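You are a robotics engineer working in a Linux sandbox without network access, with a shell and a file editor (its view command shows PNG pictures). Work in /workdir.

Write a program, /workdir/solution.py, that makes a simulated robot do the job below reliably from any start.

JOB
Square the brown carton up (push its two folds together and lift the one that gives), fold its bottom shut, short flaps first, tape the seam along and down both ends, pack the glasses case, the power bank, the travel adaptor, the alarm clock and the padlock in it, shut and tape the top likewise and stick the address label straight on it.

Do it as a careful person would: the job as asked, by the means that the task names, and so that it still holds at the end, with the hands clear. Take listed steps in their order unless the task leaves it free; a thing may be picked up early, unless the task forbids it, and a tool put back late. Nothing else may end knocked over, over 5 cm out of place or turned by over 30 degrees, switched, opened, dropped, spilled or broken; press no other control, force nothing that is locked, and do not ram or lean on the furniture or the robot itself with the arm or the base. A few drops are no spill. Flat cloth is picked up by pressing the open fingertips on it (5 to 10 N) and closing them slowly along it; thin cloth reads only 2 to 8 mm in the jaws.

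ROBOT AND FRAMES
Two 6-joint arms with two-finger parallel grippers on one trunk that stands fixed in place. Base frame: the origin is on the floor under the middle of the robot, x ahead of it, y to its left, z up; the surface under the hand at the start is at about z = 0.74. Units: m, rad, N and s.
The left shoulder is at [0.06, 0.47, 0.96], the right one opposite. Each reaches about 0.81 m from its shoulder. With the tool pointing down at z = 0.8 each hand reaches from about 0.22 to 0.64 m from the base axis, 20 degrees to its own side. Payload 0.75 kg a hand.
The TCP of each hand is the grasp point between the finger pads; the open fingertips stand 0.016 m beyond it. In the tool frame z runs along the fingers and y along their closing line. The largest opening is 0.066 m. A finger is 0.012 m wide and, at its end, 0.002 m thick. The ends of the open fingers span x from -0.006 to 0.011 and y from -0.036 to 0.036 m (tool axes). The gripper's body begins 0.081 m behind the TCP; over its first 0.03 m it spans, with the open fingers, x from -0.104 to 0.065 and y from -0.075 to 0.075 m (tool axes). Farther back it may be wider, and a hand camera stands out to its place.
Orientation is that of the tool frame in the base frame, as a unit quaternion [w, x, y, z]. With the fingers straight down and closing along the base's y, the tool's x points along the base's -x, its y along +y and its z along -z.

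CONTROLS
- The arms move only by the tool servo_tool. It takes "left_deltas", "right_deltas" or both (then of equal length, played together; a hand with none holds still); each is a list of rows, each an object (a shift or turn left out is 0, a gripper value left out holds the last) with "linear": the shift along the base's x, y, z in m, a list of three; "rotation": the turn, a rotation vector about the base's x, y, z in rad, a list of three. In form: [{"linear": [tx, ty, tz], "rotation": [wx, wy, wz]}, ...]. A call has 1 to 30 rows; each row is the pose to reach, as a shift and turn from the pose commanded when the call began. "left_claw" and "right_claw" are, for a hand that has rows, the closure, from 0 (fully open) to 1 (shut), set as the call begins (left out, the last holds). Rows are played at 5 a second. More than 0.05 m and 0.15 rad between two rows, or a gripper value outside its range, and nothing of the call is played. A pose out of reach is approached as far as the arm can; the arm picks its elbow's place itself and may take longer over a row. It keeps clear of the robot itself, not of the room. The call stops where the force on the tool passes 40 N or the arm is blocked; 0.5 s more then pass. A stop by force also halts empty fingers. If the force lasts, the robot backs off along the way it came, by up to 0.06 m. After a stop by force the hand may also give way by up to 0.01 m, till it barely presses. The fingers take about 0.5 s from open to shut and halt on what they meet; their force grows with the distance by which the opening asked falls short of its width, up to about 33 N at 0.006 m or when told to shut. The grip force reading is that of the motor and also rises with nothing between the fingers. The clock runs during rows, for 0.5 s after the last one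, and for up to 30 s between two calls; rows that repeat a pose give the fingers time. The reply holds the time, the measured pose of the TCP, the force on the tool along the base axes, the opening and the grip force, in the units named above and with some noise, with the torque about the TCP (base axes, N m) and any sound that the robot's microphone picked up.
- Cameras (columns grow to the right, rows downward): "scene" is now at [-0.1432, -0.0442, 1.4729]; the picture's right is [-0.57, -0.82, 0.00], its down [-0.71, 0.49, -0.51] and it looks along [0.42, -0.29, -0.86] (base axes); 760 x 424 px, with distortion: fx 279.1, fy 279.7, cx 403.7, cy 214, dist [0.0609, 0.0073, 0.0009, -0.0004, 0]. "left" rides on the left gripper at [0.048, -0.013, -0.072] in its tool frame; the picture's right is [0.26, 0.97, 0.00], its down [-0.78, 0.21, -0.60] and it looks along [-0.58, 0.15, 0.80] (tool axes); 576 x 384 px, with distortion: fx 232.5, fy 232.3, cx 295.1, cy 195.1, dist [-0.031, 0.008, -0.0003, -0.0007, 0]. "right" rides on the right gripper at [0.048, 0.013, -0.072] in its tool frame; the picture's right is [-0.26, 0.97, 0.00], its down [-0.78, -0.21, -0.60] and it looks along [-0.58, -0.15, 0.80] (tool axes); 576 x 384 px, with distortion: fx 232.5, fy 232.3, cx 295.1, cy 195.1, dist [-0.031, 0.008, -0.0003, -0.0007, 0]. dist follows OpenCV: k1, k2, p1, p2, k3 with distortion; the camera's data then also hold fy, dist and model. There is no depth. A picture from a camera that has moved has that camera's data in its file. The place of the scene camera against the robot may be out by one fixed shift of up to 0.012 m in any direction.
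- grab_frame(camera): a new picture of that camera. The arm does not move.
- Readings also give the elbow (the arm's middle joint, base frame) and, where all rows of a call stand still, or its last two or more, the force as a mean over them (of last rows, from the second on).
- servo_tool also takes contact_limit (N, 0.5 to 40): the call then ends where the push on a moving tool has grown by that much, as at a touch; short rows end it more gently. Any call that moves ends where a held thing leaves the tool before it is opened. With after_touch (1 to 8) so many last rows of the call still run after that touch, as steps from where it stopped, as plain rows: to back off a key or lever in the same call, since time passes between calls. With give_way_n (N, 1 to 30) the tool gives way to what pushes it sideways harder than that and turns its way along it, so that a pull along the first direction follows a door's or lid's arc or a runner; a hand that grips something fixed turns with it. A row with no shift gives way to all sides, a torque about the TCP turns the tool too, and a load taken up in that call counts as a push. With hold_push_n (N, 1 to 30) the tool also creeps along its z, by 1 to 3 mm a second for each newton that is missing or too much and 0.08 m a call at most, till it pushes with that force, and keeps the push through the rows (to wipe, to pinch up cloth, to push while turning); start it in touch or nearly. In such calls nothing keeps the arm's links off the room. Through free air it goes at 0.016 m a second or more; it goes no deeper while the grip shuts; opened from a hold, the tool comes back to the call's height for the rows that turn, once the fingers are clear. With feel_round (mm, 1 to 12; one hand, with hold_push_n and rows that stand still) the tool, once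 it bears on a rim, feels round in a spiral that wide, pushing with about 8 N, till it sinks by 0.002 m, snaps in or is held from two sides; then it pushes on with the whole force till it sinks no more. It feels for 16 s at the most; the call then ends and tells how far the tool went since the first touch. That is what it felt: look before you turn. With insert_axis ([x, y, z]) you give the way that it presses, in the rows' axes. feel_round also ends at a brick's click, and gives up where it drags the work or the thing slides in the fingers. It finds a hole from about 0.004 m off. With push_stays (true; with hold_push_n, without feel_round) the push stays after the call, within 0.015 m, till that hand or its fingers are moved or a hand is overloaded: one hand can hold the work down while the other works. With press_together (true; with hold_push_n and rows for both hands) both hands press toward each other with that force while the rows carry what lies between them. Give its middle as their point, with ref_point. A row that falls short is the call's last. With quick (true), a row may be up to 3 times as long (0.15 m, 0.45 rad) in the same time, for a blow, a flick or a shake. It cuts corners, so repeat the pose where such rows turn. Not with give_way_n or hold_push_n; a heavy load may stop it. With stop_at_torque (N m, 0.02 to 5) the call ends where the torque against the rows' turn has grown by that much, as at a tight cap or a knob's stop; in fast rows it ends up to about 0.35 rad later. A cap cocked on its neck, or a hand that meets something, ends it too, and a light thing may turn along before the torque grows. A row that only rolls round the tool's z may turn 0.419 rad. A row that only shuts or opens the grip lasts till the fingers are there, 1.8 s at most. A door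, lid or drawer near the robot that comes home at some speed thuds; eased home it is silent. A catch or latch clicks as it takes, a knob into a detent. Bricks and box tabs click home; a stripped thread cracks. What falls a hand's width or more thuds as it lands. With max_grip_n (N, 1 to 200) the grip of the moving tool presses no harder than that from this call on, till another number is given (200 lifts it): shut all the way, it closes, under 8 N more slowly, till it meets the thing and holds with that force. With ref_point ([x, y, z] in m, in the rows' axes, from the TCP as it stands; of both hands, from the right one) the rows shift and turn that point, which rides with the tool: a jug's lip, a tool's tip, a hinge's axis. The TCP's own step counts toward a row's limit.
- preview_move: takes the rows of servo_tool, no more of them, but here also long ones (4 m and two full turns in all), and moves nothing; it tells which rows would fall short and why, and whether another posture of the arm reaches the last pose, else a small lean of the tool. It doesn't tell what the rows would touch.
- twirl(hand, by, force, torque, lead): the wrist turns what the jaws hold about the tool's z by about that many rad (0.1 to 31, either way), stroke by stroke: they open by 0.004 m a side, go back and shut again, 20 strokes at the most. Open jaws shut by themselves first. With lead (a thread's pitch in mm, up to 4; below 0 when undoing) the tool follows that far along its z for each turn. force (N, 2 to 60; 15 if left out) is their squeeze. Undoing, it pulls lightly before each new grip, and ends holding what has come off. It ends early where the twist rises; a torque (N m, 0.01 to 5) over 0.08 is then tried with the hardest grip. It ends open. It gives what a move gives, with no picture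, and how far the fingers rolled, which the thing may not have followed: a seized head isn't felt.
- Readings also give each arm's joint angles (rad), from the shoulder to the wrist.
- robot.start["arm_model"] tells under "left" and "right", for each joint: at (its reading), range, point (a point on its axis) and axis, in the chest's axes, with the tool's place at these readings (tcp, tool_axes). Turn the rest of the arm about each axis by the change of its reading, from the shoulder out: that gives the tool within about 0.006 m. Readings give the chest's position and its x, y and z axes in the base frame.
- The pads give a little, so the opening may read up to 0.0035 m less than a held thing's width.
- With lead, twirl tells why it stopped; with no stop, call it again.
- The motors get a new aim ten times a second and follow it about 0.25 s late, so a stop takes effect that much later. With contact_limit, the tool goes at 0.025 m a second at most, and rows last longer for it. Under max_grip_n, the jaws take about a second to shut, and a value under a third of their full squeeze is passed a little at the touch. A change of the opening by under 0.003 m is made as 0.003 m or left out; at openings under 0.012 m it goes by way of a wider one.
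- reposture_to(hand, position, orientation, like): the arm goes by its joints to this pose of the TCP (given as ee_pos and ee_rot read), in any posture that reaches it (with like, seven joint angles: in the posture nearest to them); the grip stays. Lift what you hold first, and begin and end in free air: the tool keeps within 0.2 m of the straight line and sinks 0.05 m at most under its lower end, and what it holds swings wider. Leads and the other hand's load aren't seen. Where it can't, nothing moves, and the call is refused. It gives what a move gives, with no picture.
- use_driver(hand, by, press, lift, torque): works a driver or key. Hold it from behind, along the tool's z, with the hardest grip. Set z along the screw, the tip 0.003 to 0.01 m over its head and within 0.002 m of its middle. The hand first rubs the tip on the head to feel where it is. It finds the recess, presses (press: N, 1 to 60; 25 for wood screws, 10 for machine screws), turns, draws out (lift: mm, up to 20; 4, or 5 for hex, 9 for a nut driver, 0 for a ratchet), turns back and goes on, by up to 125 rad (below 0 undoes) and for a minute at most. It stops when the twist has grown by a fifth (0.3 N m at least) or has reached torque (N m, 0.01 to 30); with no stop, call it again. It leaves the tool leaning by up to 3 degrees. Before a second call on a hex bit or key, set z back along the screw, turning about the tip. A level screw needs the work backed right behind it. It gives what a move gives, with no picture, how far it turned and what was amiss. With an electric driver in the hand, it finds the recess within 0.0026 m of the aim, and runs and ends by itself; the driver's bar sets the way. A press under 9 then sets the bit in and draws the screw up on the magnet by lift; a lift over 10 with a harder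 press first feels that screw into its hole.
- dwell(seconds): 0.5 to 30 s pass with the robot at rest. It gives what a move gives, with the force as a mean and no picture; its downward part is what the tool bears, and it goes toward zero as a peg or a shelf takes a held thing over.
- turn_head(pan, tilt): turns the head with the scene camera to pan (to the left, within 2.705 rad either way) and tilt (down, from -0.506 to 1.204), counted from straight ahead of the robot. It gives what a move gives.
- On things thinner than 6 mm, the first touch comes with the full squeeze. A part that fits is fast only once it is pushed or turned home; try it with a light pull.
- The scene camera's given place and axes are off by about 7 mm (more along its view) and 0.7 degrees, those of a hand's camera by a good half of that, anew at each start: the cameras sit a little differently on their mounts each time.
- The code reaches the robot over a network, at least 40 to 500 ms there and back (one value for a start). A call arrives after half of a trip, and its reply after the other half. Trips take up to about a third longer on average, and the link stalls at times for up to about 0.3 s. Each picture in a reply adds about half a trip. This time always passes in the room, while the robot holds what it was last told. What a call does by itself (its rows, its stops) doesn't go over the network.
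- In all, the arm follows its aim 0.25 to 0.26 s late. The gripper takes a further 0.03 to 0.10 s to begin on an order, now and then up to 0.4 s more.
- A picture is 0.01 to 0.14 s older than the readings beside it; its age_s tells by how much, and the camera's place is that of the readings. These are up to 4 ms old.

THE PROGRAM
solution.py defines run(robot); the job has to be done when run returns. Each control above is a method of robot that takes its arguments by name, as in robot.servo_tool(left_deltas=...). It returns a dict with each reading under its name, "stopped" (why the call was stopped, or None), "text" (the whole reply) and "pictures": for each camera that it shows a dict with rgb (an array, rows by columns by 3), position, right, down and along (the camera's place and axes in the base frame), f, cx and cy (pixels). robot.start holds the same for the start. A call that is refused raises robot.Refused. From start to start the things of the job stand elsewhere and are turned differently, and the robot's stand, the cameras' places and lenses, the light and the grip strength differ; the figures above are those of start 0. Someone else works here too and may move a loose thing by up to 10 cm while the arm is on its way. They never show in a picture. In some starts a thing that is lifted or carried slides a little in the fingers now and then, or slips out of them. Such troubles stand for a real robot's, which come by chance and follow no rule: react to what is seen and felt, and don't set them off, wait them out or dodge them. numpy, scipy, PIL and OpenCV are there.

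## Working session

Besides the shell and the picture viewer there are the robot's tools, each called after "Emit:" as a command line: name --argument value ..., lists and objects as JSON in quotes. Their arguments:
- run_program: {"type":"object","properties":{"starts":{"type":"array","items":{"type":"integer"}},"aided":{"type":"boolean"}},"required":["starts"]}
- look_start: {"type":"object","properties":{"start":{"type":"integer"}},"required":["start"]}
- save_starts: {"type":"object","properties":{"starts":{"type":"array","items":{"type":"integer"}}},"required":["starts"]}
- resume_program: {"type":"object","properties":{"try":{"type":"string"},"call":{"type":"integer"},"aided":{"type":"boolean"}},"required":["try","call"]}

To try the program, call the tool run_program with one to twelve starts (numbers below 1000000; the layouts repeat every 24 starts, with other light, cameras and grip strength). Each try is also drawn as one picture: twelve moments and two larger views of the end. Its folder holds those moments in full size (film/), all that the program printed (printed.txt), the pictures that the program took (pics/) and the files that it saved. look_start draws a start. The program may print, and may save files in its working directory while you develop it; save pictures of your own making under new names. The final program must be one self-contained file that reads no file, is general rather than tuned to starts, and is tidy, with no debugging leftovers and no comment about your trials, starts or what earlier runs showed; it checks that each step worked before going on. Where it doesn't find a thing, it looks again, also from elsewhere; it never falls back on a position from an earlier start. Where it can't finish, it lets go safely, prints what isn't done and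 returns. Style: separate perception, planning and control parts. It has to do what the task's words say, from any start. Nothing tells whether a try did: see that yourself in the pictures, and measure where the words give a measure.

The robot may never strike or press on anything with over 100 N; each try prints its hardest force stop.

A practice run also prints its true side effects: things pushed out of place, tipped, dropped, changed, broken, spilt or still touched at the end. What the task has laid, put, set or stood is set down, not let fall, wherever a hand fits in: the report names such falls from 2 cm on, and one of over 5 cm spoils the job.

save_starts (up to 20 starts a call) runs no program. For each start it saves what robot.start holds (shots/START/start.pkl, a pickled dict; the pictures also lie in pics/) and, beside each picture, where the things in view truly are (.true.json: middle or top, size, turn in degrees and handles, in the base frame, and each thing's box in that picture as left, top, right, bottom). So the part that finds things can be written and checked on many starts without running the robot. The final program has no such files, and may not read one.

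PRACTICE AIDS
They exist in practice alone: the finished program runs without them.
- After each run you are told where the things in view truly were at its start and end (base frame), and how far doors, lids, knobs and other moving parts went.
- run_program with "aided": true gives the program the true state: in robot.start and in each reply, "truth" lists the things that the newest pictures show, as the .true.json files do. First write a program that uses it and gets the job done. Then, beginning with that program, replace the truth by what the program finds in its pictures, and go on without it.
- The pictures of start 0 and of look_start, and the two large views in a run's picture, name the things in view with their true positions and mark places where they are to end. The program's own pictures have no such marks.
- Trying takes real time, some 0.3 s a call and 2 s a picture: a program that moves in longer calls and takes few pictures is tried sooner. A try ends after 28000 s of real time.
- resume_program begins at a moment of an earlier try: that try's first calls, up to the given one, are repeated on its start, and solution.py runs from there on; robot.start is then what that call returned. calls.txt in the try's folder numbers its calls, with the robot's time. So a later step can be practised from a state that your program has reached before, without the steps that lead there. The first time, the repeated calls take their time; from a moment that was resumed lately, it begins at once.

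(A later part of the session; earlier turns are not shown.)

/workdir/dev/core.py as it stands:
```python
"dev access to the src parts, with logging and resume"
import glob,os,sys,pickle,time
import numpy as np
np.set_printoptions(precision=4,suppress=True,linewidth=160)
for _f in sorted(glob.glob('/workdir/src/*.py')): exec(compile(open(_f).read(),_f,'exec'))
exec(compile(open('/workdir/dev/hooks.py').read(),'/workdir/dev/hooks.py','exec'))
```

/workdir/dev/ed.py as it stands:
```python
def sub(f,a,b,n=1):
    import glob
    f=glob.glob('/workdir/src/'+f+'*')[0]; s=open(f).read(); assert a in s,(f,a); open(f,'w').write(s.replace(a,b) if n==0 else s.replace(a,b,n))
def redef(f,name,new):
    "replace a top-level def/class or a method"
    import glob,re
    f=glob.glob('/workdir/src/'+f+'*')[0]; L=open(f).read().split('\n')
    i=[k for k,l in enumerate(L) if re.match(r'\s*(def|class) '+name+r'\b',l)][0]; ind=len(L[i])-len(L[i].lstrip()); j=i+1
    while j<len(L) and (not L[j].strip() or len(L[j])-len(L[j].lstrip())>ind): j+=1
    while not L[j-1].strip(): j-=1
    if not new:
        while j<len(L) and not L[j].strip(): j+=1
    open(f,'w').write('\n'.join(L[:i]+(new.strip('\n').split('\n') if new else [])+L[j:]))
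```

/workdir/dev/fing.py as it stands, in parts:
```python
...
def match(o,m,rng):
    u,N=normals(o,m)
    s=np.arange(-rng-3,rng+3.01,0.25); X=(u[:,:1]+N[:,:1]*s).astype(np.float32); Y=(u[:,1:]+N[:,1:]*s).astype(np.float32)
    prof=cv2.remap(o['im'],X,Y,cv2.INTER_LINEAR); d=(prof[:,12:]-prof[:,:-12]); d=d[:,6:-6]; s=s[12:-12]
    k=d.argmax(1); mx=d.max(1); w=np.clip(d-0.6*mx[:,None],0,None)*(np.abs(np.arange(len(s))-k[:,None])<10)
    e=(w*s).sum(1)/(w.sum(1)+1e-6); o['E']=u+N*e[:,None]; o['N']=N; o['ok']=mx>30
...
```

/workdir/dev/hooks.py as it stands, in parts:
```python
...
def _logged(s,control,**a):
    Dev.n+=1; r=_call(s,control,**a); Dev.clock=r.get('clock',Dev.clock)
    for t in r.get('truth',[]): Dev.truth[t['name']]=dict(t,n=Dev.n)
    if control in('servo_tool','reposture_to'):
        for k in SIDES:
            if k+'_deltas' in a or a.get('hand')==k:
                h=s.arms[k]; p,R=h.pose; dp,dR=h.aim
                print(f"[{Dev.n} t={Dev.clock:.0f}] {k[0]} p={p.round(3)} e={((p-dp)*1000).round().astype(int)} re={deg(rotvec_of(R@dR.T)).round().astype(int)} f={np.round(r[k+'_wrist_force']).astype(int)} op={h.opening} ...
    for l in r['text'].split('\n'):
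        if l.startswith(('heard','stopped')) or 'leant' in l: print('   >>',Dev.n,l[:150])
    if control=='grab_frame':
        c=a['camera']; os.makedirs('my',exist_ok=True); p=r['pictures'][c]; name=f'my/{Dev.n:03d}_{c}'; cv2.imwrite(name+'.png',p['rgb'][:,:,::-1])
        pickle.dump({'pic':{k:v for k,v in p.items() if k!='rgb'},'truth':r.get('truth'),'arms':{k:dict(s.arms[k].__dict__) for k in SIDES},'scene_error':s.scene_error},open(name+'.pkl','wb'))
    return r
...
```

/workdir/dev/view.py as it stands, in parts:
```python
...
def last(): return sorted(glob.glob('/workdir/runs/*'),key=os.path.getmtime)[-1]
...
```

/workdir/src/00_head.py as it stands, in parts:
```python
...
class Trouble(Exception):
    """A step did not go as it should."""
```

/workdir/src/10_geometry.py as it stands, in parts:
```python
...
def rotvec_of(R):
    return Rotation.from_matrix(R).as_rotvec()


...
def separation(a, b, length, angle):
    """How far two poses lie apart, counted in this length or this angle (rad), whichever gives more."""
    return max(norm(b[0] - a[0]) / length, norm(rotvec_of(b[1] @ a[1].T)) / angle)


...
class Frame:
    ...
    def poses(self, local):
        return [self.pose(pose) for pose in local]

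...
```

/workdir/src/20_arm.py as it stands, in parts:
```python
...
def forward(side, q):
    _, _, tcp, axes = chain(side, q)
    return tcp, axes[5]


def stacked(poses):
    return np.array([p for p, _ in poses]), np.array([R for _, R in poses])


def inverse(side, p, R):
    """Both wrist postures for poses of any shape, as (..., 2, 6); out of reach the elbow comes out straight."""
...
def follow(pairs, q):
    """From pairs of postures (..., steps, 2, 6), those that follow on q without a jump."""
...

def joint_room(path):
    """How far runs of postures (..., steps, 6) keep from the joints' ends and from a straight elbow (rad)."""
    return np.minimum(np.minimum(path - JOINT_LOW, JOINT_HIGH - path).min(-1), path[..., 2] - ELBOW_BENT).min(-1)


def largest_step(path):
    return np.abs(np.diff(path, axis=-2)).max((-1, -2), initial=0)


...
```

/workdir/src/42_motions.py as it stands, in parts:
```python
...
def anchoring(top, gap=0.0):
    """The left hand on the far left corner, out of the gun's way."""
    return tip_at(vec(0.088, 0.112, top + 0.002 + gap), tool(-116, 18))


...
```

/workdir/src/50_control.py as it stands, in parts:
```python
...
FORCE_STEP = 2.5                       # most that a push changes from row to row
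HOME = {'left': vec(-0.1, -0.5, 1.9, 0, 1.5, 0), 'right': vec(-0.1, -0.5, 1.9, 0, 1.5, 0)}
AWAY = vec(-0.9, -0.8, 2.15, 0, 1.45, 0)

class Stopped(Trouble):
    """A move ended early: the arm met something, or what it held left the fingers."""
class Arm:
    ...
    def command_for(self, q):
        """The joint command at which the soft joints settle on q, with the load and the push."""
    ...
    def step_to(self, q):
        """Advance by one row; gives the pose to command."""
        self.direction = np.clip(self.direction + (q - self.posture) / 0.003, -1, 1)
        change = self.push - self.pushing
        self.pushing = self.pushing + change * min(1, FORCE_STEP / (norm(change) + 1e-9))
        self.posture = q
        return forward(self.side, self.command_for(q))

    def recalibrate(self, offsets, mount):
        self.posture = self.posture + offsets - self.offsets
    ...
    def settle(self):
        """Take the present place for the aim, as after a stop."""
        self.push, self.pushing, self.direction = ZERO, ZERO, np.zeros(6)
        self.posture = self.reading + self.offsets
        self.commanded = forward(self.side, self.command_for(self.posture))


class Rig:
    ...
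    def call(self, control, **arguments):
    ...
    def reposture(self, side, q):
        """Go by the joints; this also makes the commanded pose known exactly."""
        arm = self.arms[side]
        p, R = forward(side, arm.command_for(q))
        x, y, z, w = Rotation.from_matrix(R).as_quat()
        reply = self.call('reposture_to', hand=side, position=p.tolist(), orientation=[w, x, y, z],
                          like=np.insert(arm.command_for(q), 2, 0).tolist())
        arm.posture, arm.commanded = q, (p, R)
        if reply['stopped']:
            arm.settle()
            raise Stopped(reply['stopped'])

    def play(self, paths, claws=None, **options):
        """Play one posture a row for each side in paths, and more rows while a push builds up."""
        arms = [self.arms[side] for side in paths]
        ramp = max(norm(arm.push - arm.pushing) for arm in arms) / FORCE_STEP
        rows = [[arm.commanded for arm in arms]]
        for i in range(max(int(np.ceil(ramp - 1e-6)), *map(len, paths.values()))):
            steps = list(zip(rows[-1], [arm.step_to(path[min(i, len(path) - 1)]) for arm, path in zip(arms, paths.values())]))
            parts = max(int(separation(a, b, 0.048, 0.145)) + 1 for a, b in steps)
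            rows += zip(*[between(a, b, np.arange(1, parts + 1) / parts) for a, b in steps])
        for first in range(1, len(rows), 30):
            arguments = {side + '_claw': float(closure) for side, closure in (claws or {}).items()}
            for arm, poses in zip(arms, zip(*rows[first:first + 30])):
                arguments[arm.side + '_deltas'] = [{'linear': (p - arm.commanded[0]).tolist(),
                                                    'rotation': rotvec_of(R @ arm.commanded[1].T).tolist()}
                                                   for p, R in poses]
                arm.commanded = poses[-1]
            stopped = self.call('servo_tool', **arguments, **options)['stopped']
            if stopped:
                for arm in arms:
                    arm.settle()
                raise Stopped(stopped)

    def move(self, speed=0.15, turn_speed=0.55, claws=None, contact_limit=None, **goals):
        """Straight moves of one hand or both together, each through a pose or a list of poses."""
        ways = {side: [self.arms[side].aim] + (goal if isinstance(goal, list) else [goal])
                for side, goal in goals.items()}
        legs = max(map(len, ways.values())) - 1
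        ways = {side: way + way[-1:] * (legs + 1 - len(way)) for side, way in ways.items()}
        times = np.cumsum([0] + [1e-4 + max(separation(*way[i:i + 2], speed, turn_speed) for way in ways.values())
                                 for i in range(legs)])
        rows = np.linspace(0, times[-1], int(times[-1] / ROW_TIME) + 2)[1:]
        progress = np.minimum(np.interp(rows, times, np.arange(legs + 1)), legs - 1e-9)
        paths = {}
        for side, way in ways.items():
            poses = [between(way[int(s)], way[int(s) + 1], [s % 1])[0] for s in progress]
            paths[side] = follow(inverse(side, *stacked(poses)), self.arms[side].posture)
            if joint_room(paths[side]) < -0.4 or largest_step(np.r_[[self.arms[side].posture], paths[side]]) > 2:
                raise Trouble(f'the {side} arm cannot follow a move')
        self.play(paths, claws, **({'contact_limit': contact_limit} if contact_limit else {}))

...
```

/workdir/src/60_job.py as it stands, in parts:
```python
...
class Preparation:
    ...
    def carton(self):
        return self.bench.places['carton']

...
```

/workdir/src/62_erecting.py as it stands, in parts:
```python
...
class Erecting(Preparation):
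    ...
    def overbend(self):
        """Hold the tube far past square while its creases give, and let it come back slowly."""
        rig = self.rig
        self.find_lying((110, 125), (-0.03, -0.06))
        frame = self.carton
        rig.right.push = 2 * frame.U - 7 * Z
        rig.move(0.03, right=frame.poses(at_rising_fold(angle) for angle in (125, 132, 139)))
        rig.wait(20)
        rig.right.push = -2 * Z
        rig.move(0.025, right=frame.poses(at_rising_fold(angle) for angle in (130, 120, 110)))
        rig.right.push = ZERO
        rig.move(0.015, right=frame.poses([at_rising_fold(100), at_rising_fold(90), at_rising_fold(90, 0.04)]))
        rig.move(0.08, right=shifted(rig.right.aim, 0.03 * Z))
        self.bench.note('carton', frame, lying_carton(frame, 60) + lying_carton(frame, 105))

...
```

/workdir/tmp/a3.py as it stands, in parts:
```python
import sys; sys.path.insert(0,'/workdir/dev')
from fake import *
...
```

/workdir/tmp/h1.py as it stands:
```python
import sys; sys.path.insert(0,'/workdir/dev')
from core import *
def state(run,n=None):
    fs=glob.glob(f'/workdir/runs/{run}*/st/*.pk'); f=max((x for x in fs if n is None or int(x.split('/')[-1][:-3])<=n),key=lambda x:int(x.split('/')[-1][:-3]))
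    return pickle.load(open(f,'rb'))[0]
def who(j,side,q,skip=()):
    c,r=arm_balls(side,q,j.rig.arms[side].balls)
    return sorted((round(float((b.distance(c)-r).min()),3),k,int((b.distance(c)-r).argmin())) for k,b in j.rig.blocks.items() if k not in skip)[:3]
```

Emit:
resume_program --try "113_start6" --call 330 --aided true

```text
start 6: the program ran to its end; ended at 827 s after 5 calls; force stops 0; side effects: post gun is still touched; picture: runs/114_start6/film.png
truly, at the start (base frame, m): glasses case middle [0.421, 0.25, 0.757], turned -121.0 degrees; brown carton inside top [0.495, -0.167, 0.841], turned -119.0 degrees; power bank middle [0.373, 0.082, 0.751], turned -11.0 degrees; travel adaptor middle [0.315, -0.051, 0.759], turned -51.0 degrees; alarm clock middle [0.471, 0.043, 0.752], turned 168.0 degrees; padlock middle [0.552, 0.21, 0.749], turned 60.0 degrees; address label middle [0.629, 0.053, 0.815], turned -68.0 degrees; brown carton back bottom flap middle [0.352, -0.31, 0.752], turned to 0.0 degrees (shut 90.0, open 0.0); brown carton right bottom flap middle [0.341, -0.336, 0.745], turned to -0.0 degrees (shut 90.0, open 0.0); brown carton front bottom flap middle [0.447, -0.14, 0.742], turned to 0.0 degrees (shut 90.0, open 0.0); brown carton left bottom flap middle [0.464, -0.118, 0.749], turned to 0.0 degrees (shut 90.0, open 0.0); brown carton back wall middle [0.437, -0.358, 0.752], turned to 178.0 degrees (shut 90.0, open 0.0); brown carton left wall middle [0.546, -0.164, 0.749], turned to 2.0 degrees (shut 90.0, open 0.0); brown carton back top flap middle [0.522, -0.406, 0.752], turned to 0.0 degrees (shut 90.0, open 0.0); brown carton front top flap middle [0.617, -0.236, 0.742], turned to 0.0 degrees (shut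 90.0, open 0.0); brown carton left top flap middle [0.627, -0.21, 0.749], turned to 0.0 degrees (shut 90.0, open 0.0)
truly, at the end (base frame, m): brown carton middle [0.33, -0.31, 0.886], turned -61.0 degrees; glasses case middle [0.421, 0.25, 0.757], turned -121.0 degrees; brown carton inside top [0.417, -0.261, 0.929], turned -61.0 degrees; power bank middle [0.466, 0.138, 0.751], turned -30.0 degrees; travel adaptor middle [0.419, -0.762, 0.759], turned -60.0 degrees; alarm clock middle [0.32, -0.724, 0.752], turned -180.0 degrees; padlock middle [0.552, 0.21, 0.749], turned 60.0 degrees; address label middle [0.629, 0.053, 0.815], turned -68.0 degrees; brown carton left bottom flap middle [0.379, -0.193, 0.931], turned to 90.0 degrees (shut 90.0, open 0.0); red tape gun middle [0.421, -0.265, 1.097], turned -57.0 degrees; brown carton left wall middle [0.354, -0.15, 0.886], turned to 90.0 degrees (shut 90.0, open 0.0); brown carton back bottom flap middle [0.46, -0.236, 0.934], turned to 90.2 degrees (shut 90.0, open 0.0); brown carton front bottom flap middle [0.373, -0.285, 0.934], turned to 90.2 degrees (shut 90.0, open 0.0); brown carton back wall middle [0.503, -0.212, 0.886], turned to 90.0 degrees (shut 90.0, open 0.0); brown carton right bottom flap middle [0.455, -0.328, 0.931], turned to 90.0 degrees (shut 90.0, open 0.0); brown carton left top flap middle [0.354, -0.15, 0.793], turned to -0.0 degrees (shut 90.0, open 0.0)
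truly, parts that move: brown carton back bottom flap turns from 90 (shut) to 0 (open) degrees: 0 at the start, 0 to 90.2 on the way, 90.2 at the end; brown carton right bottom flap turns from 90 (shut) to 0 (open) degrees: -0 at the start, -0 to 122.6 on the way, 90 at the end; brown carton front bottom flap turns from 90 (shut) to 0 (open) degrees: 0 at the start, -0.3 to 90.3 on the way, 90.2 at the end; brown carton left bottom flap turns from 90 (shut) to 0 (open) degrees: 0 at the start, 0 to 106.9 on the way, 90 at the end; brown carton back wall turns from 90 (shut) to 0 (open) degrees: 178 at the start, 45 to 178 on the way, 90 at the end; brown carton left wall turns from 90 (shut) to 0 (open) degrees: 2 at the start, 2 to 135 on the way, 90 at the end; brown carton back top flap turns from 90 (shut) to 0 (open) degrees: 0 at the start, -0.4 to 3.7 on the way, 0 at the end; brown carton front top flap turns from 90 (shut) to 0 (open) degrees: 0 at the start, -1.9 to 5.3 on the way, 2.3 at the end
```

```bash
cd /workdir; cat runs/114_start6/log.txt
```

```text
left hand would fall short: row 1 (row 1: the arm can't take that pose from this posture; short by 0.007 m and 0.017 rad; another posture of the arm reaches the last pose)
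1 every row is in reach
2 every row is in reach
3 every row is in reach
clock: 826.7
left_ee_pos: [0.3703, -0.1788, 0.9708]
left_ee_rot: [0.491, 0.44, 0.689, -0.301]
left_wrist_force: [2.5, -11.0, -11.6]
left_ft_torque: [-0.14, 0.0, -0.28]
left_opening: 0.0133
left_gripper_force: 0.2
left_joint angles: [1.127, 0.752, 0.0, 1.161, -1.166, 0.009, 1.15]
left_elbow: [0.1671, 0.246, 1.138]
left hand out of reach, approached as far as the arm can: row 1 (row 1: the arm can't take that pose from this posture; short by 0.007 m and 0.017 rad)
right_ee_pos: [0.4136, -0.2363, 1.1351]
right_ee_rot: [0.371, -0.304, 0.877, -0.017]
right_wrist_force: [-2.9, -3.7, -0.3]
right_ft_torque: [0.1, -0.01, 0.1]
right_opening: 0.0218
right_gripper_force: 24.0
right_joint angles: [0.721, -0.211, 0.0, 1.735, -0.368, 0.941, 0.168]
right_elbow: [0.0559, -0.4729, 1.2662]
left joints allow a turn about the tool's z of: [6.109, -3.316]
chest position: [-0.0001, -0.0, 0.96]
chest axes: [[1.
```

```bash
cd /workdir; cat > tmp/a2.py <<'E'
import re,glob,sys
import numpy as np
for f in sorted(sum((glob.glob(f'/workdir/runs/{r}_*/log.txt') for r in sys.argv[1:]),[])):
    out=[];last={}
    for l in open(f):
        m=re.match(r'\[(\d+) t=\d+\] (.) p=.* e=\[(.*?)\] re=\[(.*?)\]',l)
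        if m:
            e=np.array(m[3].split(),float); re_=np.array(m[4].split(),float); bad=np.linalg.norm(e)>14 or np.linalg.norm(re_)>5
            if bad and not last.get(m[2]): out.append(f"{m[1]}{m[2]}:{np.linalg.norm(e):.0f}/{np.linalg.norm(re_):.0f}")
            last[m[2]]=bad
    print(f.split('/')[-2],' '.join(out))
E
python3 tmp/a2.py 112 113; cat > tmp/a1.py <<'E'
from h1 import *
for run,n in (('113_start6',330),('113_start5',413),('113_start3',320),('112_start14',309)):
    j=state(run,n); L=j.rig.left
    def play(paths,*a,**k):
        print(run,L.command_for(L.posture).round(2))
        for q in paths['left'][:4]: print('  ',L.command_for(q).round(2))
    j.rig.play=play
    j.rig.move(0.06,left=j.carton.poses([anchoring(HIGH_TOP,0.02),anchoring(HIGH_TOP)]))
E
cd tmp; python3 a1.py
```

```text
112_start14 1l:28/4 2r:30/4 15l:376/115 22l:125/34 31r:89/20 34r:360/110 37r:27/41 65l:103/28 76l:55/28 109l:83/20 120l:90/27 131r:14/1 143r:19/2 157r:23/2 160r:19/0 169l:79/13 338r:55/13 420r:12/6 452r:24/13 540r:354/60 549r:91/102 562l:76/11 643l:15/1 788l:43/6
112_start16 1l:32/4 2r:25/4 15l:354/103 18l:72/89 23l:93/27 32r:98/94 39r:372/115 84r:547/12 185r:21/2 188r:17/0 197l:116/18 293l:14/1 357r:161/40 363l:45/13 495r:447/106 516r:128/73 612l:75/9 692l:16/1 768l:42/6
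112_start3 1l:25/4 2r:17/4 13l:127/108 22l:374/128 25l:158/34 32r:33/41 35r:93/27 38r:401/123 43r:257/80 46r:65/14 96l:263/54 109l:140/54 151r:15/1 167r:14/3 194r:14/1 219r:35/2
113_start1 1l:37/3 2r:22/4 17l:336/102 22l:42/110 25l:283/110 32r:174/162 39r:388/116 44r:25/7 71r:35/1 100r:28/6 136l:78/6 141l:36/6 141r:47/5 164l:31/4 198r:25/2 201r:19/0 210l:118/14 219l:18/2
113_start2 1l:24/3 2r:23/4 17l:268/83 20l:24/41 23l:53/88 26l:269/144 31r:99/40 38r:193/55 43r:64/21 58r:34/3 88l:27/3
113_start3 1l:25/4 2r:17/4 13l:128/107 22l:373/127 25l:157/34 32r:103/115 39r:402/123 92r:151/34 106r:119/55 165r:26/2 168r:18/0 177l:118/16 396l:17/3
113_start4 1l:39/4 2r:22/4 15l:210/48 18l:89/149 25l:182/81 36r:18/27 39r:107/27 44r:350/78 54l:34/4 88r:370/149 144r:24/3 147r:18/0 156l:80/6 170l:81/6 184l:81/6 198l:81/6
113_start5 1l:24/4 2r:18/4 11l:13/27 18l:288/76 23l:47/108 26l:289/109 33r:47/115 36r:107/34 41r:237/68 46r:266/67 154r:23/1 170l:158/19 266l:15/2 310l:17/2 370l:17/2 414l:98/25 428r:21/2 438r:45/4 451l:56/3 452r:16/2 454l:61/4 457l:65/4 460l:67/4
113_start6 1l:31/4 2r:27/4 11l:42/13 18l:87/143 21l:17/7 26l:344/71 31r:67/40 36r:79/129 39r:269/69 186r:23/2 189r:19/0 198l:115/18 308r:20/14 331l:96/24 346r:38/6 360l:56/3 361r:17/3 363l:63/4 366l:64/3 369l:65/4
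113_start7 1l:26/4 2r:23/4 13l:62/20 18l:61/89 21l:250/95 24l:42/76 27l:173/33 38r:35/54 43r:78/81 46r:179/34
113_start8 1l:32/4 2r:25/4 13l:137/99 20l:89/41 25l:241/44 36r:11/34 39r:246/122 44r:180/34 51r:78/14 58r:251/137
113_start6 [ 1.15  0.73  1.12 -1.18  0.06  1.18]
   [ 1.11  0.71  1.16 -1.82 -0.03  1.8 ]
   [ 1.07  0.69  1.2  -1.35 -0.13  1.29]
   [ 1.03  0.68  1.23 -1.37 -0.22  1.28]
   [ 0.99  0.67  1.24 -1.41 -0.31  1.28]
113_start5 [ 1.16  0.73  1.12 -1.2   0.04  1.19]
   [ 1.12  0.71  1.17 -2.48 -0.05  2.45]
   [ 1.08  0.69  1.2  -1.43 -0.15  1.36]
   [ 1.04  0.68  1.23 -1.44 -0.24  1.34]
   [ 1.    0.67  1.25 -1.47 -0.33  1.33]
113_start3 [ 1.14  0.72  1.13 -1.21  0.1   1.26]
   [ 1.11  0.7   1.17 -1.2   0.01  1.22]
   [ 1.07  0.68  1.21 -1.3  -0.08  1.3 ]
   [ 1.03  0.67  1.24 -1.34 -0.16  1.3 ]
   [ 0.99  0.67  1.26 -1.37 -0.24  1.31]
112_start14 [ 1.15  0.72  1.13 -1.22  0.08  1.31]
   [ 1.11  0.7   1.17 -1.26 -0.    1.32]
   [ 1.08  0.69  1.21 -1.3  -0.09  1.33]
   [ 1.04  0.67  1.24 -1.34 -0.17  1.34]
   [ 1.    0.67  1.26 -1.38 -0.25  1.35]
```

```bash
cd /workdir; for d in runs/112_* runs/113_*; do echo -n "$d: "; grep reposture $d/calls.txt | awk '{printf "%s ",$1}'; echo; done; grep -E '^\[(15[4-8]|169|170) ' runs/113_start4/log.txt | cut -c1-140;  grep -E '^\[(33[7-9]|36[2-4]|419|420|45[12]) ' runs/112_start14/log.txt | cut -c1-140; grep -E '^\[(30[7-9]|19[7-9]) ' runs/113_start6/log.txt | cut -c1-140
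```

```text
runs/112_start14: 1 2 59 60 702 703 
runs/112_start16: 1 2 92 93 364 366 367 451 452 503 504 540 541 
runs/112_start3: 1 2 90 91 159 160 202 203 227 228 
runs/113_start1: 1 2 145 176 177 233 234 245 246 257 258 269 270 
runs/113_start2: 1 2 145 146 157 158 169 170 181 182 190 191 202 203 214 215 226 227 238 239 247 248 259 260 271 272 283 284 295 296 304 305 316 317 328 329 340 341 352 353 361 362 
runs/113_start3: 1 2 413 414 425 426 437 438 449 450 
runs/113_start4: 1 2 62 63 165 166 179 180 193 194 207 208 
runs/113_start5: 1 2 103 104 162 163 293 294 337 338 
runs/113_start6: 1 2 75 76 
runs/113_start7: 1 2 89 90 101 102 113 114 125 126 134 135 146 147 158 159 170 171 182 183 191 192 203 204 215 216 227 228 239 240 248 249 260 261 272 273 284 285 296 297 305 306 
runs/113_start8: 1 2 90 91 105 106 120 121 135 136 144 145 159 160 174 175 189 190 204 205 213 214 228 229 243 244 258 259 273 274 282 283 297 298 312 313 327 328 342 343 351 352 
[154 t=397] r p=[ 0.176 -0.616  1.089] e=[1 0 0] re=[0 0 0] f=[ 3 -2  4] op=0.0656
[156 t=406] l p=[ 0.402 -0.064  0.882] e=[58 52 17] re=[3 1 5] f=[-4  8  6] op=0.0659
[157 t=407] l p=[ 0.343 -0.117  0.868] e=[-2  0  3] re=[0 0 0] f=[-3  9  5] op=0.0659
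[158 t=408] l p=[ 0.343 -0.117  0.868] e=[-2  0  3] re=[0 0 0] f=[-4 10  5] op=0.0659
[158 t=408] r p=[ 0.176 -0.615  1.088] e=[ 0  0 -1] re=[0 0 0] f=[ 2 -1  1] op=0.0656
[170 t=434] l p=[ 0.404 -0.064  0.883] e=[59 52 18] re=[3 1 5] f=[-5  8  6] op=0.0659
[337 t=833] l p=[ 0.404 -0.044  0.987] e=[0 0 1] re=[0 0 0] f=[ 10 -12  -5] op=0.0133
[338 t=840] r p=[ 0.505 -0.565  0.853] e=[29 22 41] re=[-6 -6 10] f=[ 0 -1  1] op=0.022
[339 t=842] r p=[ 0.477 -0.588  0.813] e=[ 1 -1  1] re=[ 0 -1  0] f=[1 0 0] op=0.022
[362 t=892] l p=[ 0.345 -0.134  0.924] e=[-1 -1  4] re=[0 0 0] f=[-8 18  3] op=0.066
[362 t=892] r p=[ 0.493 -0.381  0.919] e=[-1 -3 -1] re=[0 0 0] f=[18 -8 -3] op=0.066
[363 t=893] l p=[ 0.35  -0.127  0.924] e=[-4 -3  4] re=[0 0 0] f=[ 2 -8 -6] op=0.066
[363 t=893] r p=[ 0.489 -0.381  0.919] e=[-1 -4 -1] re=[ 0  1 -1] f=[16 -8 -2] op=0.066
[364 t=894] l p=[ 0.358 -0.118  0.924] e=[-3 -3  4] re=[-1  0  0] f=[ 3 -8 -7] op=0.066
[364 t=894] r p=[ 0.483 -0.379  0.92 ] e=[-1 -4  0] re=[ 0  1 -1] f=[15 -7 -4] op=0.066
[419 t=1008] r p=[0.356 0.016 0.811] e=[-1  0 -3] re=[0 0 0] f=[ 2  3 -8] op=0.0515
[420 t=1015] r p=[ 0.392 -0.251  0.99 ] e=[ 3 11 -2] re=[-2 -1 -6] f=[11  8 -1] op=0.0512
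[451 t=1079] r p=[0.357 0.016 0.811] e=[-1 -1 -3] re=[0 0 0] f=[ 2  3 -8] op=0.0474
[452 t=1086] r p=[ 0.44  -0.249  0.992] e=[ 4 24  0] re=[  5  -2 -12] f=[ 9  8 -2] op=0.0474
[198 t=533] l p=[0.498 0.035 0.902] e=[92 59 37] re=[ 4  5 17] f=[-9  5  5] op=0.0659
[199 t=534] l p=[ 0.405 -0.025  0.867] e=[-1 -1  2] re=[0 0 0] f=[-9  7  6] op=0.0659
[307 t=777] r p=[ 0.47  -0.645  0.86 ] e=[ 0  0 -2] re=[0 0 0] f=[  2  -5 -11] op=0.0218
[308 t=784] r p=[ 0.491 -0.42   1.148] e=[19  6 -4] re=[12  2 -7] f=[  4  -1 -10] op=0.0218
[309 t=785] r p=[ 0.474 -0.428  1.15 ] e=[ 2 -1 -2] re=[0 0 0] f=[  4   0 -10] op=0.0218
```

```bash
cd /workdir; cat > tmp/e1.py <<'E'
import sys; sys.path.insert(0,'/workdir/dev')
from ed import *
sub('20','''def joint_room(path):''','''def steadied(path):
    """A run of postures with the stretches bridged in which the wrist is nearly straight and would whirl."""
    steps = np.arange(len(path))
    kept = (np.abs(path[:, 4]) > 0.08) | (steps == 0) | (steps == steps[-1])
    return np.transpose([np.interp(steps, steps[kept], joint[kept]) for joint in path.T])


def joint_room(path):''')
sub('50','''        """Advance by one row; gives the pose to command."""''','''        """Advance by one row; gives the posture to command."""''')
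sub('50','''        return forward(self.side, self.command_for(q))

    def recal''','''        return self.command_for(q)

    def recal''')
sub('50','''        self.commanded = forward(self.side, self.command_for(self.posture))''','''        self.commanded = self.command_for(self.posture)''')
sub('50','''        arm.posture, arm.commanded = q, (p, R)''','''        arm.posture, arm.commanded = q, arm.command_for(q)''')
redef('50','play','''
    def play(self, paths, claws=None, **options):
        """Play one posture a row for each side in paths, and more rows while a push builds up."""
        arms = [self.arms[side] for side in paths]
        ramp = max(norm(arm.push - arm.pushing) for arm in arms) / FORCE_STEP
        rows = [np.array([arm.commanded for arm in arms])]
        for i in range(max(int(np.ceil(ramp - 1e-6)), *map(len, paths.values()))):
            row = np.array([arm.step_to(path[min(i, len(path) - 1)]) for arm, path in zip(arms, paths.values())])
            length = max(separation(forward(side, a), forward(side, b), 0.045, 0.135) for side, a, b in zip(paths, rows[-1], row))
            rows += list(np.linspace(rows[-1], row, int(max(length, np.abs(row - rows[-1]).max() / 0.25)) + 2)[1:])
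        for first in range(1, len(rows), 30):
            arguments = {side + '_claw': float(closure) for side, closure in (claws or {}).items()}
            for arm, postures in zip(arms, np.swapaxes(rows[first:first + 30], 0, 1)):
                p0, R0 = forward(arm.side, arm.commanded)
                arguments[arm.side + '_deltas'] = [{'linear': (p - p0).tolist(), 'rotation': rotvec_of(R @ R0.T).tolist()}
                                                   for p, R in zip(*forward(arm.side, postures))]
                arm.commanded = postures[-1]
            reply = self.call('servo_tool', **arguments, **options)
            if reply['stopped'] or 'out of reach' in reply['text']:
                for arm in arms:
                    arm.settle()
                raise Stopped(reply['stopped'] or 'an arm fell short')
''')
sub('50','''            paths[side] = follow(inverse(side, *stacked(poses)), self.arms[side].posture)
            if joint_room(paths[side]) < -0.4 or largest_step(np.r_[[self.arms[side].posture], paths[side]]) > 2:
                raise Trouble(f'the {side} arm cannot follow a move')
''','''            start = self.arms[side].posture
            path = steadied(np.r_[[start], follow(inverse(side, *stacked(poses)), start)])
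            if joint_room(path[1:]) < -0.4 or largest_step(path) > 2:
                raise Trouble(f'the {side} arm cannot follow a move')
            paths[side] = path[1:]
''')
sub('50','''HOME = {'left': vec(-0.1, -0.5, 1.9, 0, 1.5, 0), 'right': vec(-0.1, -0.5, 1.9, 0, 1.5, 0)}
''','')
sub('62','''(125, 132, 139)''','''(125, 130, 135)''')
E
python3 tmp/e1.py; grep -n "HOME\b" src/*.py; sed -i "s/or 'leant' in l:/or 'leant' in l or 'out of reach' in l:/" dev/hooks.py; cat src/30_camera.py | sed -n 95,263p
```

```text
def is_white(r, b, light):
    return (np.abs(r - 0.16) < 0.09) & (np.abs(b + 0.13) < 0.11) & (light > -0.12)


def is_white_or_shaded(r, b, light):
    return is_white(r, b, light + 0.45)


def is_purple(r, b, light):
    return (r > 0.3) & (b > 0.22)


def is_navy(r, b, light):
    return (r < -0.2) & (b > 0.13)


def is_green(r, b, light):
    return (r < -0.13) & (b < -0.25)


def is_pale_green(r, b, light):
    return (r < 0.12) & (b < -0.1) & (light > -0.1)


def is_brass(r, b, light):
    return (r > 0.15) & (r < 0.1 - 0.42 * b) & (b < -0.75)


def is_red_or_orange(r, b, light):
    return (r > 0.5) & (r > 0.25 - 0.35 * b) & (b < 0.1)


def is_tape(r, b, light):
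    return (r > 0.42) & (b < -0.8)


def either(*colours):
    return lambda *values: np.any([colour(*values) for colour in colours], 0)


# ======================================================================== perception: fitting shapes

def entry_depth(solid, origin, rays):
    """How far along each ray a convex solid begins; inf where the ray misses it."""
    planes = ConvexHull(solid).equations
    slope = rays @ planes[:, :3].T
    depth = -(planes[:, :3] @ origin + planes[:, 3]) / np.where(slope == 0, 1e-12, slope)
    near, far = np.where(slope < 0, depth, 0).max(1), np.where(slope >= 0, depth, np.inf).min(1)
    return np.where(near < far, near, np.inf)


def in_sight(eye, points, blocks):
    """Which points are not behind one of the blocks."""
    depths = [entry_depth(block.corners, eye, points.reshape(-1, 3) - eye).reshape(points.shape[:-1]) for block in blocks]
    return np.min([np.full(points.shape[:-1], np.inf)] + depths, 0) > 1


class Outline:
    """Points on the visible contours of convex solids, each matched with an edge in a picture.

    The edge has the solids' colour on its inner side. One with the colour `cover` on its outer side is taken for
    something in front. Contours within the silhouette count only with `inner`.
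    """

    def __init__(self, view, solids, colour, reach, cover=is_dark, inner=False):
        self.view = view
        corners = np.concatenate(solids)
        self.ends, self.share, owner = self.spread(view, solids)
        points = self.points(corners)
        pixels = view.project(points)
        along = view.project(points + 1e-4 * (corners[self.ends[:, 1]] - corners[self.ends[:, 0]])) - pixels
        self.normals = along[:, ::-1] * (1, -1) / (norm(along, axis=1, keepdims=True) + 1e-12)
        keep = view.inside(pixels, 4) & ((points - view.position) @ view.axes[:, 2] > 0.03)
        within = np.zeros(len(points), bool)
        if len(solids) > 1 and len(points):
            rays, beside = points - view.position, view.rays(pixels + 2.5 * self.normals)
            for i, solid in enumerate(solids):
                keep &= (owner == i) | (entry_depth(solid, view.position, rays) > 1 - 0.002 / norm(rays, axis=1))
                within |= (owner != i) & np.isfinite(entry_depth(solid, view.position, beside))
        keep &= inner | ~within
        self.expected = keep.sum()
        offsets = self.search(pixels[keep], self.normals[keep], within[keep], colour, cover, reach)
        keep[keep] = np.isfinite(offsets)
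        self.ends, self.share, self.normals = self.ends[keep], self.share[keep], self.normals[keep]
        self.found = pixels[keep] + offsets[np.isfinite(offsets), None] * self.normals

    @staticmethod
    def spread(view, solids):
        """For points spread round each solid's contour: the corners they lie between, where, and the solid."""
        ends, share, owner, first = [], [], [], 0
        for number, solid in enumerate(solids):
            directions = np.r_[[ZERO], solid - view.position]
            hull = ConvexHull(directions)
            touching = (hull.simplices == 0).any(1)
            pairs = np.sort(hull.simplices[touching])[:, 1:] - 1
            directions = directions[1:] / norm(directions[1:], axis=1, keepdims=True)
            backward = (np.cross(*directions[pairs.T]) * hull.equations[touching, :3]).sum(1) > 0
            pairs[backward] = pairs[backward, ::-1]
            lengths = np.r_[0, np.cumsum(norm(directions[pairs[:, 0]] - directions[pairs[:, 1]], axis=1))]
            marks = np.linspace(0, lengths[-1], int(np.clip(lengths[-1] * view.focal[0] / 4, 0, 150)), endpoint=False)
            place = np.interp(marks + lengths[-1] / 400, lengths, np.arange(len(lengths)))
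            ends.append(first + pairs[place.astype(int)])
            share.append(place % 1)
            owner.append(np.full(len(place), number))
            first += len(solid)
        return np.concatenate(ends), np.concatenate(share), np.concatenate(owner)

    def search(self, pixels, normals, within, colour, cover, reach):
        """The offset along each normal of the likeliest edge; nan where there is none."""
        steps = np.arange(-reach - 3, reach + 3.1, 0.5)
        lines = pixels[:, None] + steps[:, None] * normals[:, None]
        tangents = normals[:, None, ::-1] * (1, -1)
        rgb = sum(sample(self.view.rgb, lines + k * tangents) for k in (-1, 0, 1)) / (3 * self.view.table_colour)
        change = rgb[:, 8:-4] - rgb[:, 4:-8]
        level = change.mean(-1, keepdims=True)
        strength = np.hypot(norm(change - level, axis=-1), level[..., 0] * np.where(within, 1, 0.3)[:, None])
        values = self.view.colours(lines)
        own, covered = colour(*values), cover(*values) | ~self.view.inside(lines, 0)
        fits = own[:, 1:-11] & ~covered[:, 12:] & ~covered[:, 11:-1] & (within[:, None] | ~own[:, 11:-1])
        before, here, after = strength[:, :-2], strength[:, 1:-1], strength[:, 2:]
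        peaks = fits[:, 1:-1] & (here > before) & (here >= after) & (here > 0.03)
        score = peaks * np.minimum(here, 0.25) / (1 + (steps[7:-7] / reach) ** 2 * 2)
        best = np.arange(len(score)), score.argmax(1)
        bend = np.minimum(before[best] - 2 * here[best] + after[best], -1e-9)
        return np.where(score[best] > 0, steps[7:-7][best[1]] + 0.25 * (before[best] - after[best]) / bend, np.nan)

    def points(self, corners):
        a, b = corners[self.ends[:, 0]], corners[self.ends[:, 1]]
        return a + self.share[:, None] * (b - a)

    def errors(self, corners):
        """How many pixels the solids with these corners lie from the matched edges."""
        return ((self.view.project(self.points(corners)) - self.found) * self.normals).sum(1)


def improve(errors, values, prior, spread, tolerance, rounds=4):
    """Robust Gauss-Newton steps on errors(values), with values drawn toward a prior of this spread."""
    for _ in range(rounds):
        now = errors(values)
        slopes = np.array([errors(values + 0.01 * step) - now for step in np.diag(spread)]).T / 0.01
        weights = 1 / (1 + (now / tolerance) ** 2) ** 2 / (1.5 * tolerance) ** 2
        matrix = slopes.T @ (weights[:, None] * slopes) + np.eye(len(values))
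        values = values - spread * np.linalg.solve(matrix, slopes.T @ (weights * now) + (values - prior) / spread)
    return values


def fit(views, shape, guess, spread, colour, reaches=(8, 5, 3, 2), **options):
    """Fit the solids shape(values) to the views; gives the values and the share of the contour that agrees."""
    values, spread = vec(*guess), vec(*spread)
    for reach in reaches:
        outlines = [Outline(view, shape(values), colour, reach, **options) for view in views]

        def errors(trial):
            corners = np.concatenate(shape(trial))
            return np.concatenate([outline.errors(corners) for outline in outlines])

        values = improve(errors, values, vec(*guess), spread, reach / 2, 3)
    return values, (np.abs(errors(values)) < 1.2).sum() / max(sum(outline.expected for outline in outlines), 1)


def coverage(view, solids):
    """How many more pixels show board than background within the solids' silhouette."""
    silhouette = np.zeros(view.rgb.shape[:2], np.uint8)
    for solid in solids:
        cv2.fillConvexPoly(silhouette, cv2.convexHull((16 * view.project(solid)).astype(np.int32)), 1, shift=4)
    values = view.colours(np.argwhere(silhouette)[:, ::-1])
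    return (is_board(*values) & ~is_tape(*values)).sum() - either(is_table, is_white)(*values).sum()
```

```bash
cd /workdir; sed -n 1,95p src/30_camera.py; cat src/34_finding.py
```

```text
# ======================================================================== perception: pictures

class View:
    """A picture, and the true place of the camera that took it."""

    def __init__(self, picture, arm=None):
        self.rgb = picture['rgb'].astype(np.float32)
        self.focal, self.centre = vec(picture['f'], picture['fy']), vec(picture['cx'], picture['cy'])
        self.dist = vec(*picture['dist'])
        self.told = vec(*picture['position']), np.array([picture['right'], picture['down'], picture['along']]).T
        self.position, self.axes = self.told
        self.side, self.reading = (arm.side, arm.reading) if arm else (None, None)
        self.table_colour = None       # how this camera renders the table top

    def correct(self, mount, offsets=None):
        """Place the camera, given its turn and shift on its mount and the arm's joint offsets."""
        position, axes = self.told
        if self.side is None:
            self.position, self.axes = position + mount[3:], spin(mount[:3]) @ axes
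        else:
            (p0, R0), (p, R) = forward(self.side, self.reading), forward(self.side, self.reading + offsets)
            self.position = p + R @ (R0.T @ (position - p0) + mount[3:])
            self.axes, self.hand = R @ spin(mount[:3]) @ R0.T @ axes, (p, R)
        return self

    def project(self, points):
        local = (points - self.position) @ self.axes
        x, y = np.moveaxis(np.clip(local[..., :2] / np.maximum(local[..., 2:], 1e-3), -2, 2), -1, 0)
        k1, k2, p1, p2, k3 = self.dist
        r = x * x + y * y
        gain = 1 + r * (k1 + r * (k2 + r * k3))
        return self.centre + self.focal * np.stack([x * gain + 2 * p1 * x * y + p2 * (r + 2 * x * x),
                                                    y * gain + 2 * p2 * x * y + p1 * (r + 2 * y * y)], -1)

    def rays(self, pixels):
        flat = cv2.undistortPoints(((pixels - self.centre) / self.focal).reshape(-1, 1, 2), np.eye(3), self.dist)
        return flat.reshape(-1, 2) @ self.axes[:, :2].T + self.axes[:, 2]

    def on_level(self, pixels, z):
        """Where the rays through these pixels meet the level z."""
        rays = self.rays(pixels)
        return self.position + rays * ((z - self.position[2]) / np.minimum(rays[:, 2:], -1e-6))

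    def inside(self, pixels, border=2):
        return ((pixels > border) & (pixels < vec(*self.rgb.shape[1::-1]) - 1 - border)).all(-1)

    def colours(self, pixels):
        """Colours relative to the table's, as red over green, blue over green and brightness (logarithms)."""
        r, g, b = np.moveaxis(np.log((sample(self.rgb, pixels) + 4) / (self.table_colour + 4)), -1, 0)
        return r - g, b - g, g

    def shows(self, colour, points):
        """Which of these points are in the picture and have this colour there."""
        pixels = self.project(points)
        return self.inside(pixels) & colour(*self.colours(pixels))


def sample(image, pixels):
    """An image's values at any array of pixels."""
    flat = pixels.reshape(-1, 2).astype(np.float32)
    table = np.resize(flat, (len(flat) // 1024 + 1, 1024, 2))
    values = cv2.remap(image, table, None, cv2.INTER_LINEAR).reshape(-1, *image.shape[2:])[:len(flat)]
    return values.reshape(pixels.shape[:-1] + image.shape[2:])


def level_grid(x, y, z, step):
    return np.stack(np.meshgrid(np.arange(*x, step), np.arange(*y, step), z, indexing='ij'), -1)[:, :, 0]


def table_colour(views):
    """The colour of the table top, which is the bluest large area ahead of the robot."""
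    colours = []
    for view in views:
        pixels = view.project(level_grid((0.3, 0.8), (-0.8, 0.3), TABLE_Z, 0.01))
        colours.append(sample(view.rgb, pixels[view.inside(pixels)]))
    colours = np.concatenate(colours)
    colours = colours[colours.min(1) > 75]
    blueness = np.log(colours[:, 2] / colours[:, 0])
    return np.median(colours[np.abs(blueness - np.percentile(blueness, 85)) < 0.05], 0)


def is_table(r, b, light):
    return (np.abs(r) < 0.09) & (b > -0.1) & (b < 0.15) & (light > -0.55)


def is_board(r, b, light):
    return (r > 0.22) & (b < -0.28) & (b > -1.1) & (r < 0.16 - 0.7 * b) & (light > -1.5)


def is_dark(r, b, light):
    grey = (np.abs(r - 0.17) < 0.1) & (np.abs(b + 0.1) < 0.1)
    return grey & (light < -0.35) | (np.abs(r - 0.14) < 0.2) & (np.abs(b + 0.1) < 0.2) & (light < -0.8) | (light < -1.5)


def is_white(r, b, light):
# ======================================================================== perception: finding things

# for each item: its colour, one that it shows at least in part, and one that it never shows
ITEM_LOOKS = {'glasses case': (is_purple, is_purple, is_green), 'power bank': (is_navy, is_navy, is_green),
              'travel adaptor': (is_white_or_shaded, is_white, is_green),
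              'alarm clock': (either(is_green, is_white, is_pale_green), is_green, is_purple),
              'padlock': (either(is_brass, is_board), is_brass, is_red_or_orange)}


def patches(view, colour, z, area, step=0.003, closing=0.0, opening=0.006):
    """The patches of a colour on the level z, without gaps and strips up to a width; largest first, as points."""
    grid = level_grid(area[:2], area[2:], z, step)
    mask = view.shows(colour, grid).astype(np.uint8)
    for kind, width in ((cv2.MORPH_CLOSE, closing), (cv2.MORPH_OPEN, opening)):
        mask = cv2.morphologyEx(mask, kind, cv2.getStructuringElement(cv2.MORPH_ELLIPSE, (int(width / step) | 1,) * 2),
                                borderType=cv2.BORDER_CONSTANT, borderValue=0)
    _, labels, stats, _ = cv2.connectedComponentsWithStats(mask, connectivity=4)
    return [grid[labels == 1 + i] for i in np.argsort(-stats[1:, cv2.CC_STAT_AREA])[:30]]


def rectangle(points):
    """The least rectangle round some points: a frame with W along its longer side, its length and its width."""
    centre, (a, b), angle = cv2.minAreaRect(points[:, :2].astype(np.float32))
    return Frame(*centre, angle + 90 * (b > a)), max(a, b), min(a, b)


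def find_table(view):
    """The table's edges: least and most x, least and most y, and its turn."""
    parts = patches(view, is_table, TABLE_Z, (0.1, 1.4, -1.4, 0.8), 0.005)
    points = np.concatenate([part for part in parts if len(part) > 0.15 * len(parts[0])])
    low, high = np.percentile(points, (0.3, 99.7), axis=0)
    return vec(low[0], high[0], low[1], high[1], 0)


def find_flat_carton(view, table):
    """The frame of the flat carton, or None."""
    area = table[0] + 0.012, 0.8, table[2] + 0.02, table[3] - 0.02
    for points in patches(view, is_board, TABLE_Z + 0.01, area, 0.004, 0.02, 0.16)[:2]:
        middle = rectangle(points)[0]
        guess = Frame(middle.x, middle.y, wrap(middle.yaw - 90, 180)).moved(u=INNER_W / 2)
        frame, share = place([view], lying_carton(BASE, 2), guess, is_board, (0.03, 0.03, 8), reaches=(12, 8, 4, 2))
        if share > 0.4:
            return frame
    return None


def place(views, solids, guess, colour, spread=(0.02, 0.02, 20), **options):
    """Fit solids that stand in a frame; gives the frame and the share of their contour that agrees."""
    values, share = fit(views, lambda v: [Frame(*v).world(solid) for solid in solids], (guess.x, guess.y, guess.yaw),
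                        spread, colour, **options)
    return Frame(*values), share


def pixels_for(view, length, point):
    return length * view.focal[0] / norm(point - view.position)


def footprints(view, colour, area, height, step):
    """A grid on the table, with 1 where a thing of this colour and height may stand, -1 where not, 0 if unseen."""
    grid = level_grid(area[:2], area[2:], TABLE_Z, step)
    pixels = view.project(grid + np.multiply.outer((0.15, 0.5, 0.85), height * Z)[:, None, None])
    values, inside = view.colours(pixels), view.inside(pixels)
    own = colour(*values) & inside
    return grid, np.where((inside & ~own & ~is_dark(*values)).any(0), -1, own.any(0)).astype(np.float32)


def find_item(view, name, area, cover=(), step=0.003):
    """The frame of an item within this area of the table, but not behind the blocks `cover`; or None."""
    item, (colour, telltale, rival) = ITEMS[name], ITEM_LOOKS[name]
    grid, own = footprints(view, colour, area, item.height, step)
    telling, rivalling = (view.shows(c, grid + 0.6 * item.height * Z).astype(np.float32) for c in (telltale, rival))
    telling[own == 0] = 0.5
    allowed = in_sight(view.position, grid + item.height * Z, cover)
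    extent = step * (int(item.length / 2 / step) + 8.5)
    window = level_grid((step / 2 - extent, extent), (step / 2 - extent, extent), 0, step)
    best = 0.35, None
    for yaw in range(0, 180 if item.length > 1.5 * item.width else 90, 10):
        beyond = (np.abs(Frame(0, 0, yaw).local(window)[..., :2]) - (item.length / 2, item.width / 2)).max(-1)
        inner, ring = (part / part.sum() for part in (beyond < 0, (beyond > 0.003) & (beyond < 0.012)))
        score = allowed * (cv2.filter2D(own, -1, inner - ring) / 2 + np.minimum(cv2.filter2D(own, -1, inner) - 0.3, 0)
                           + np.minimum(3 * cv2.filter2D(telling - 3 * rivalling, -1, inner) - 0.5, 0))
        if score.max() > best[0]:
            best = score.max(), Frame(*grid.reshape(-1, 3)[score.argmax(), :2], yaw)
    if best[1] is None:
        return None
    guess = toward_shackle(view, best[1]) if name == 'padlock' else best[1]
    reach = max(pixels_for(view, 0.015, guess.at(0, 0, TABLE_Z)), 4)
    return place([view], [item_solid(name)], guess, colour, (0.012, 0.012, 8), reaches=np.geomspace(reach, 2, 5))[0]


def toward_shackle(view, body):
    """The padlock's frame, turned so that W points to the steel beside its body."""
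    shackle = level_grid((0.027, 0.043), (-0.012, 0.013), TABLE_Z + 0.01, 0.003).reshape(-1, 3)
    frames = [body.moved(yaw=yaw) for yaw in range(0, 360, 5)]
    r, b, light = view.colours(view.project(np.array([frame.world(shackle) for frame in frames])))
    steel = np.where((r > 0.3) | (r < 0) | (np.abs(b + 0.15) > 0.25) | (light < -1.1), 0, r - b).mean(1)
    return frames[np.argmax(sum(np.roll(steel, shift) for shift in range(-2, 3)))]


def find_gun(view, area):
    """The frame of the tape gun that lies on its side, or None."""
    found, colour = [(None, 0.33)], either(is_red_or_orange, is_tape)
    for points in patches(view, is_red_or_orange, GUN_Z + 0.01, area, closing=0.03)[:2]:
        centre = points.mean(0)
        axis = np.linalg.svd(points - centre, full_matrices=False)[2][0]
        for way in (axis, -axis):
            guess = Frame(*centre[:2], heading(way) - 10).moved(w=-0.005)
            reach = max(pixels_for(view, 0.015, centre), 8)
            found.append(place([view], [solid + GUN_Z * Z for solid in gun_solids()], guess, colour,
                               reaches=(reach, reach / 2, 3, 2)))
    return max(found, key=lambda result: result[1])[0]


def find_roller(view, roller, axes):
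    """Where the roller of the held gun is, given about where it should be and the gun's axes; or None."""
    def shape(values):
        return [roller + values[:3] + (solid - ROLLER) @ (axes @ spin(values[3:])).T for solid in tape_solids()]

    values, share = fit([view], shape, np.zeros(6), (0.008,) * 3 + (0.02, 0.05, 0.02), is_tape, reaches=(8, 6, 4, 3, 2))
    return roller + values[:3] if share > 0.3 else None


def find_seam(view, frame, top):
    """The frame of the shut carton, set onto the dark line between its long flaps and its right edge; or None."""
    frames = [frame.moved(w, 0, yaw) for w in np.arange(-0.02, 0.02, 0.001) for yaw in np.arange(-4, 4.1, 0.4)]
    strip = level_grid((-0.006, 0.007), (-0.115, 0.04), top, 0.006)
    light = view.colours(view.project(np.array([f.world(strip) for f in frames])))[2]
    darkness = np.clip(np.minimum(light[:, 0], light[:, 2]) - light[:, 1], -0.05, 0.3).mean(1)
    if darkness.max() < 0.04:
        return None
    seam = frames[darkness.argmax()]
    face = brick((-HALF_W, HALF_W), (-HALF_U, HALF_U), (top - BOARD, top))
    return seam.moved(u=fit([view], lambda v: [seam.moved(u=v[0]).world(face)], [0], [0.01], is_board, (6, 3, 2))[0][0])


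def shows_tape(view, frame, top, number, turned=0):
    """Whether a place of the seam is yellower than the board beside it; the tall carton may be turned over by an angle."""
    u, depth = SEAM[number]
    w, middle = np.arange(-0.08, 0.081, 0.004), (TABLE_Z + top) / 2 * Z
    points = middle + (np.outer(w, X) + (0, u, top - depth) - middle) @ turn(Y, turned)
    r, b, light = view.colours(view.project(frame.world(points)))
    seen = either(is_board, is_tape)(r, b, light)
    strip, beside = (r - b)[seen & (np.abs(w) < 0.015)], (r - b)[seen & (np.abs(w) > 0.035)]
    return len(strip) > 1 and len(beside) > 1 and np.median(strip) - np.median(beside) > 0.22


def find_label(view, z, area):
    """The frame of the label on the level z, with W along it and away from the robot; or None."""
    found, paper = [(None, 0.4)], either(is_white, is_green)
    for points in patches(view, paper, z, area, closing=0.012)[:4]:
        guess, length, width = rectangle(points)
        if 0.7 < length / LABEL_LENGTH < 1.3 and 0.7 < width / LABEL_WIDTH < 1.3:
            found.append(place([view], [label_solid(z)], Frame(guess.x, guess.y, wrap(guess.yaw, 180)), paper,
                               cover=is_purple))
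    return max(found, key=lambda result: result[1])[0]


def find_card(view, table, label):
    """A block round the card that stands at the back of the table, or None."""
    feeder = label.world(brick((-0.08, 0.09), (-0.07, 0.07), (TABLE_Z, LABEL_Z + 0.01)))
    for points in patches(view, is_white, TABLE_Z, (0.6, 1.0, table[2] + 0.1, table[3] - 0.1), closing=0.02)[:1]:
        points = points[np.isinf(entry_depth(feeder, view.position, points - view.position))]
        if len(points) > 1000:
            corners = points[ConvexHull(points[:, :2]).vertices]
            edges = np.roll(corners, -1, 0) - corners
            foot = np.argmax(-edges[:, 1] - np.abs(edges[:, 0]))
            frame = Frame(*corners[foot, :2], heading(edges[foot]) + 90)
            w, u, _ = frame.local(points).T
            return Block(frame, (-0.005, 0.15), (u[w < 0.04].min() - 0.01, u[w < 0.04].max() + 0.01), (0, 1.02))
    return None
```

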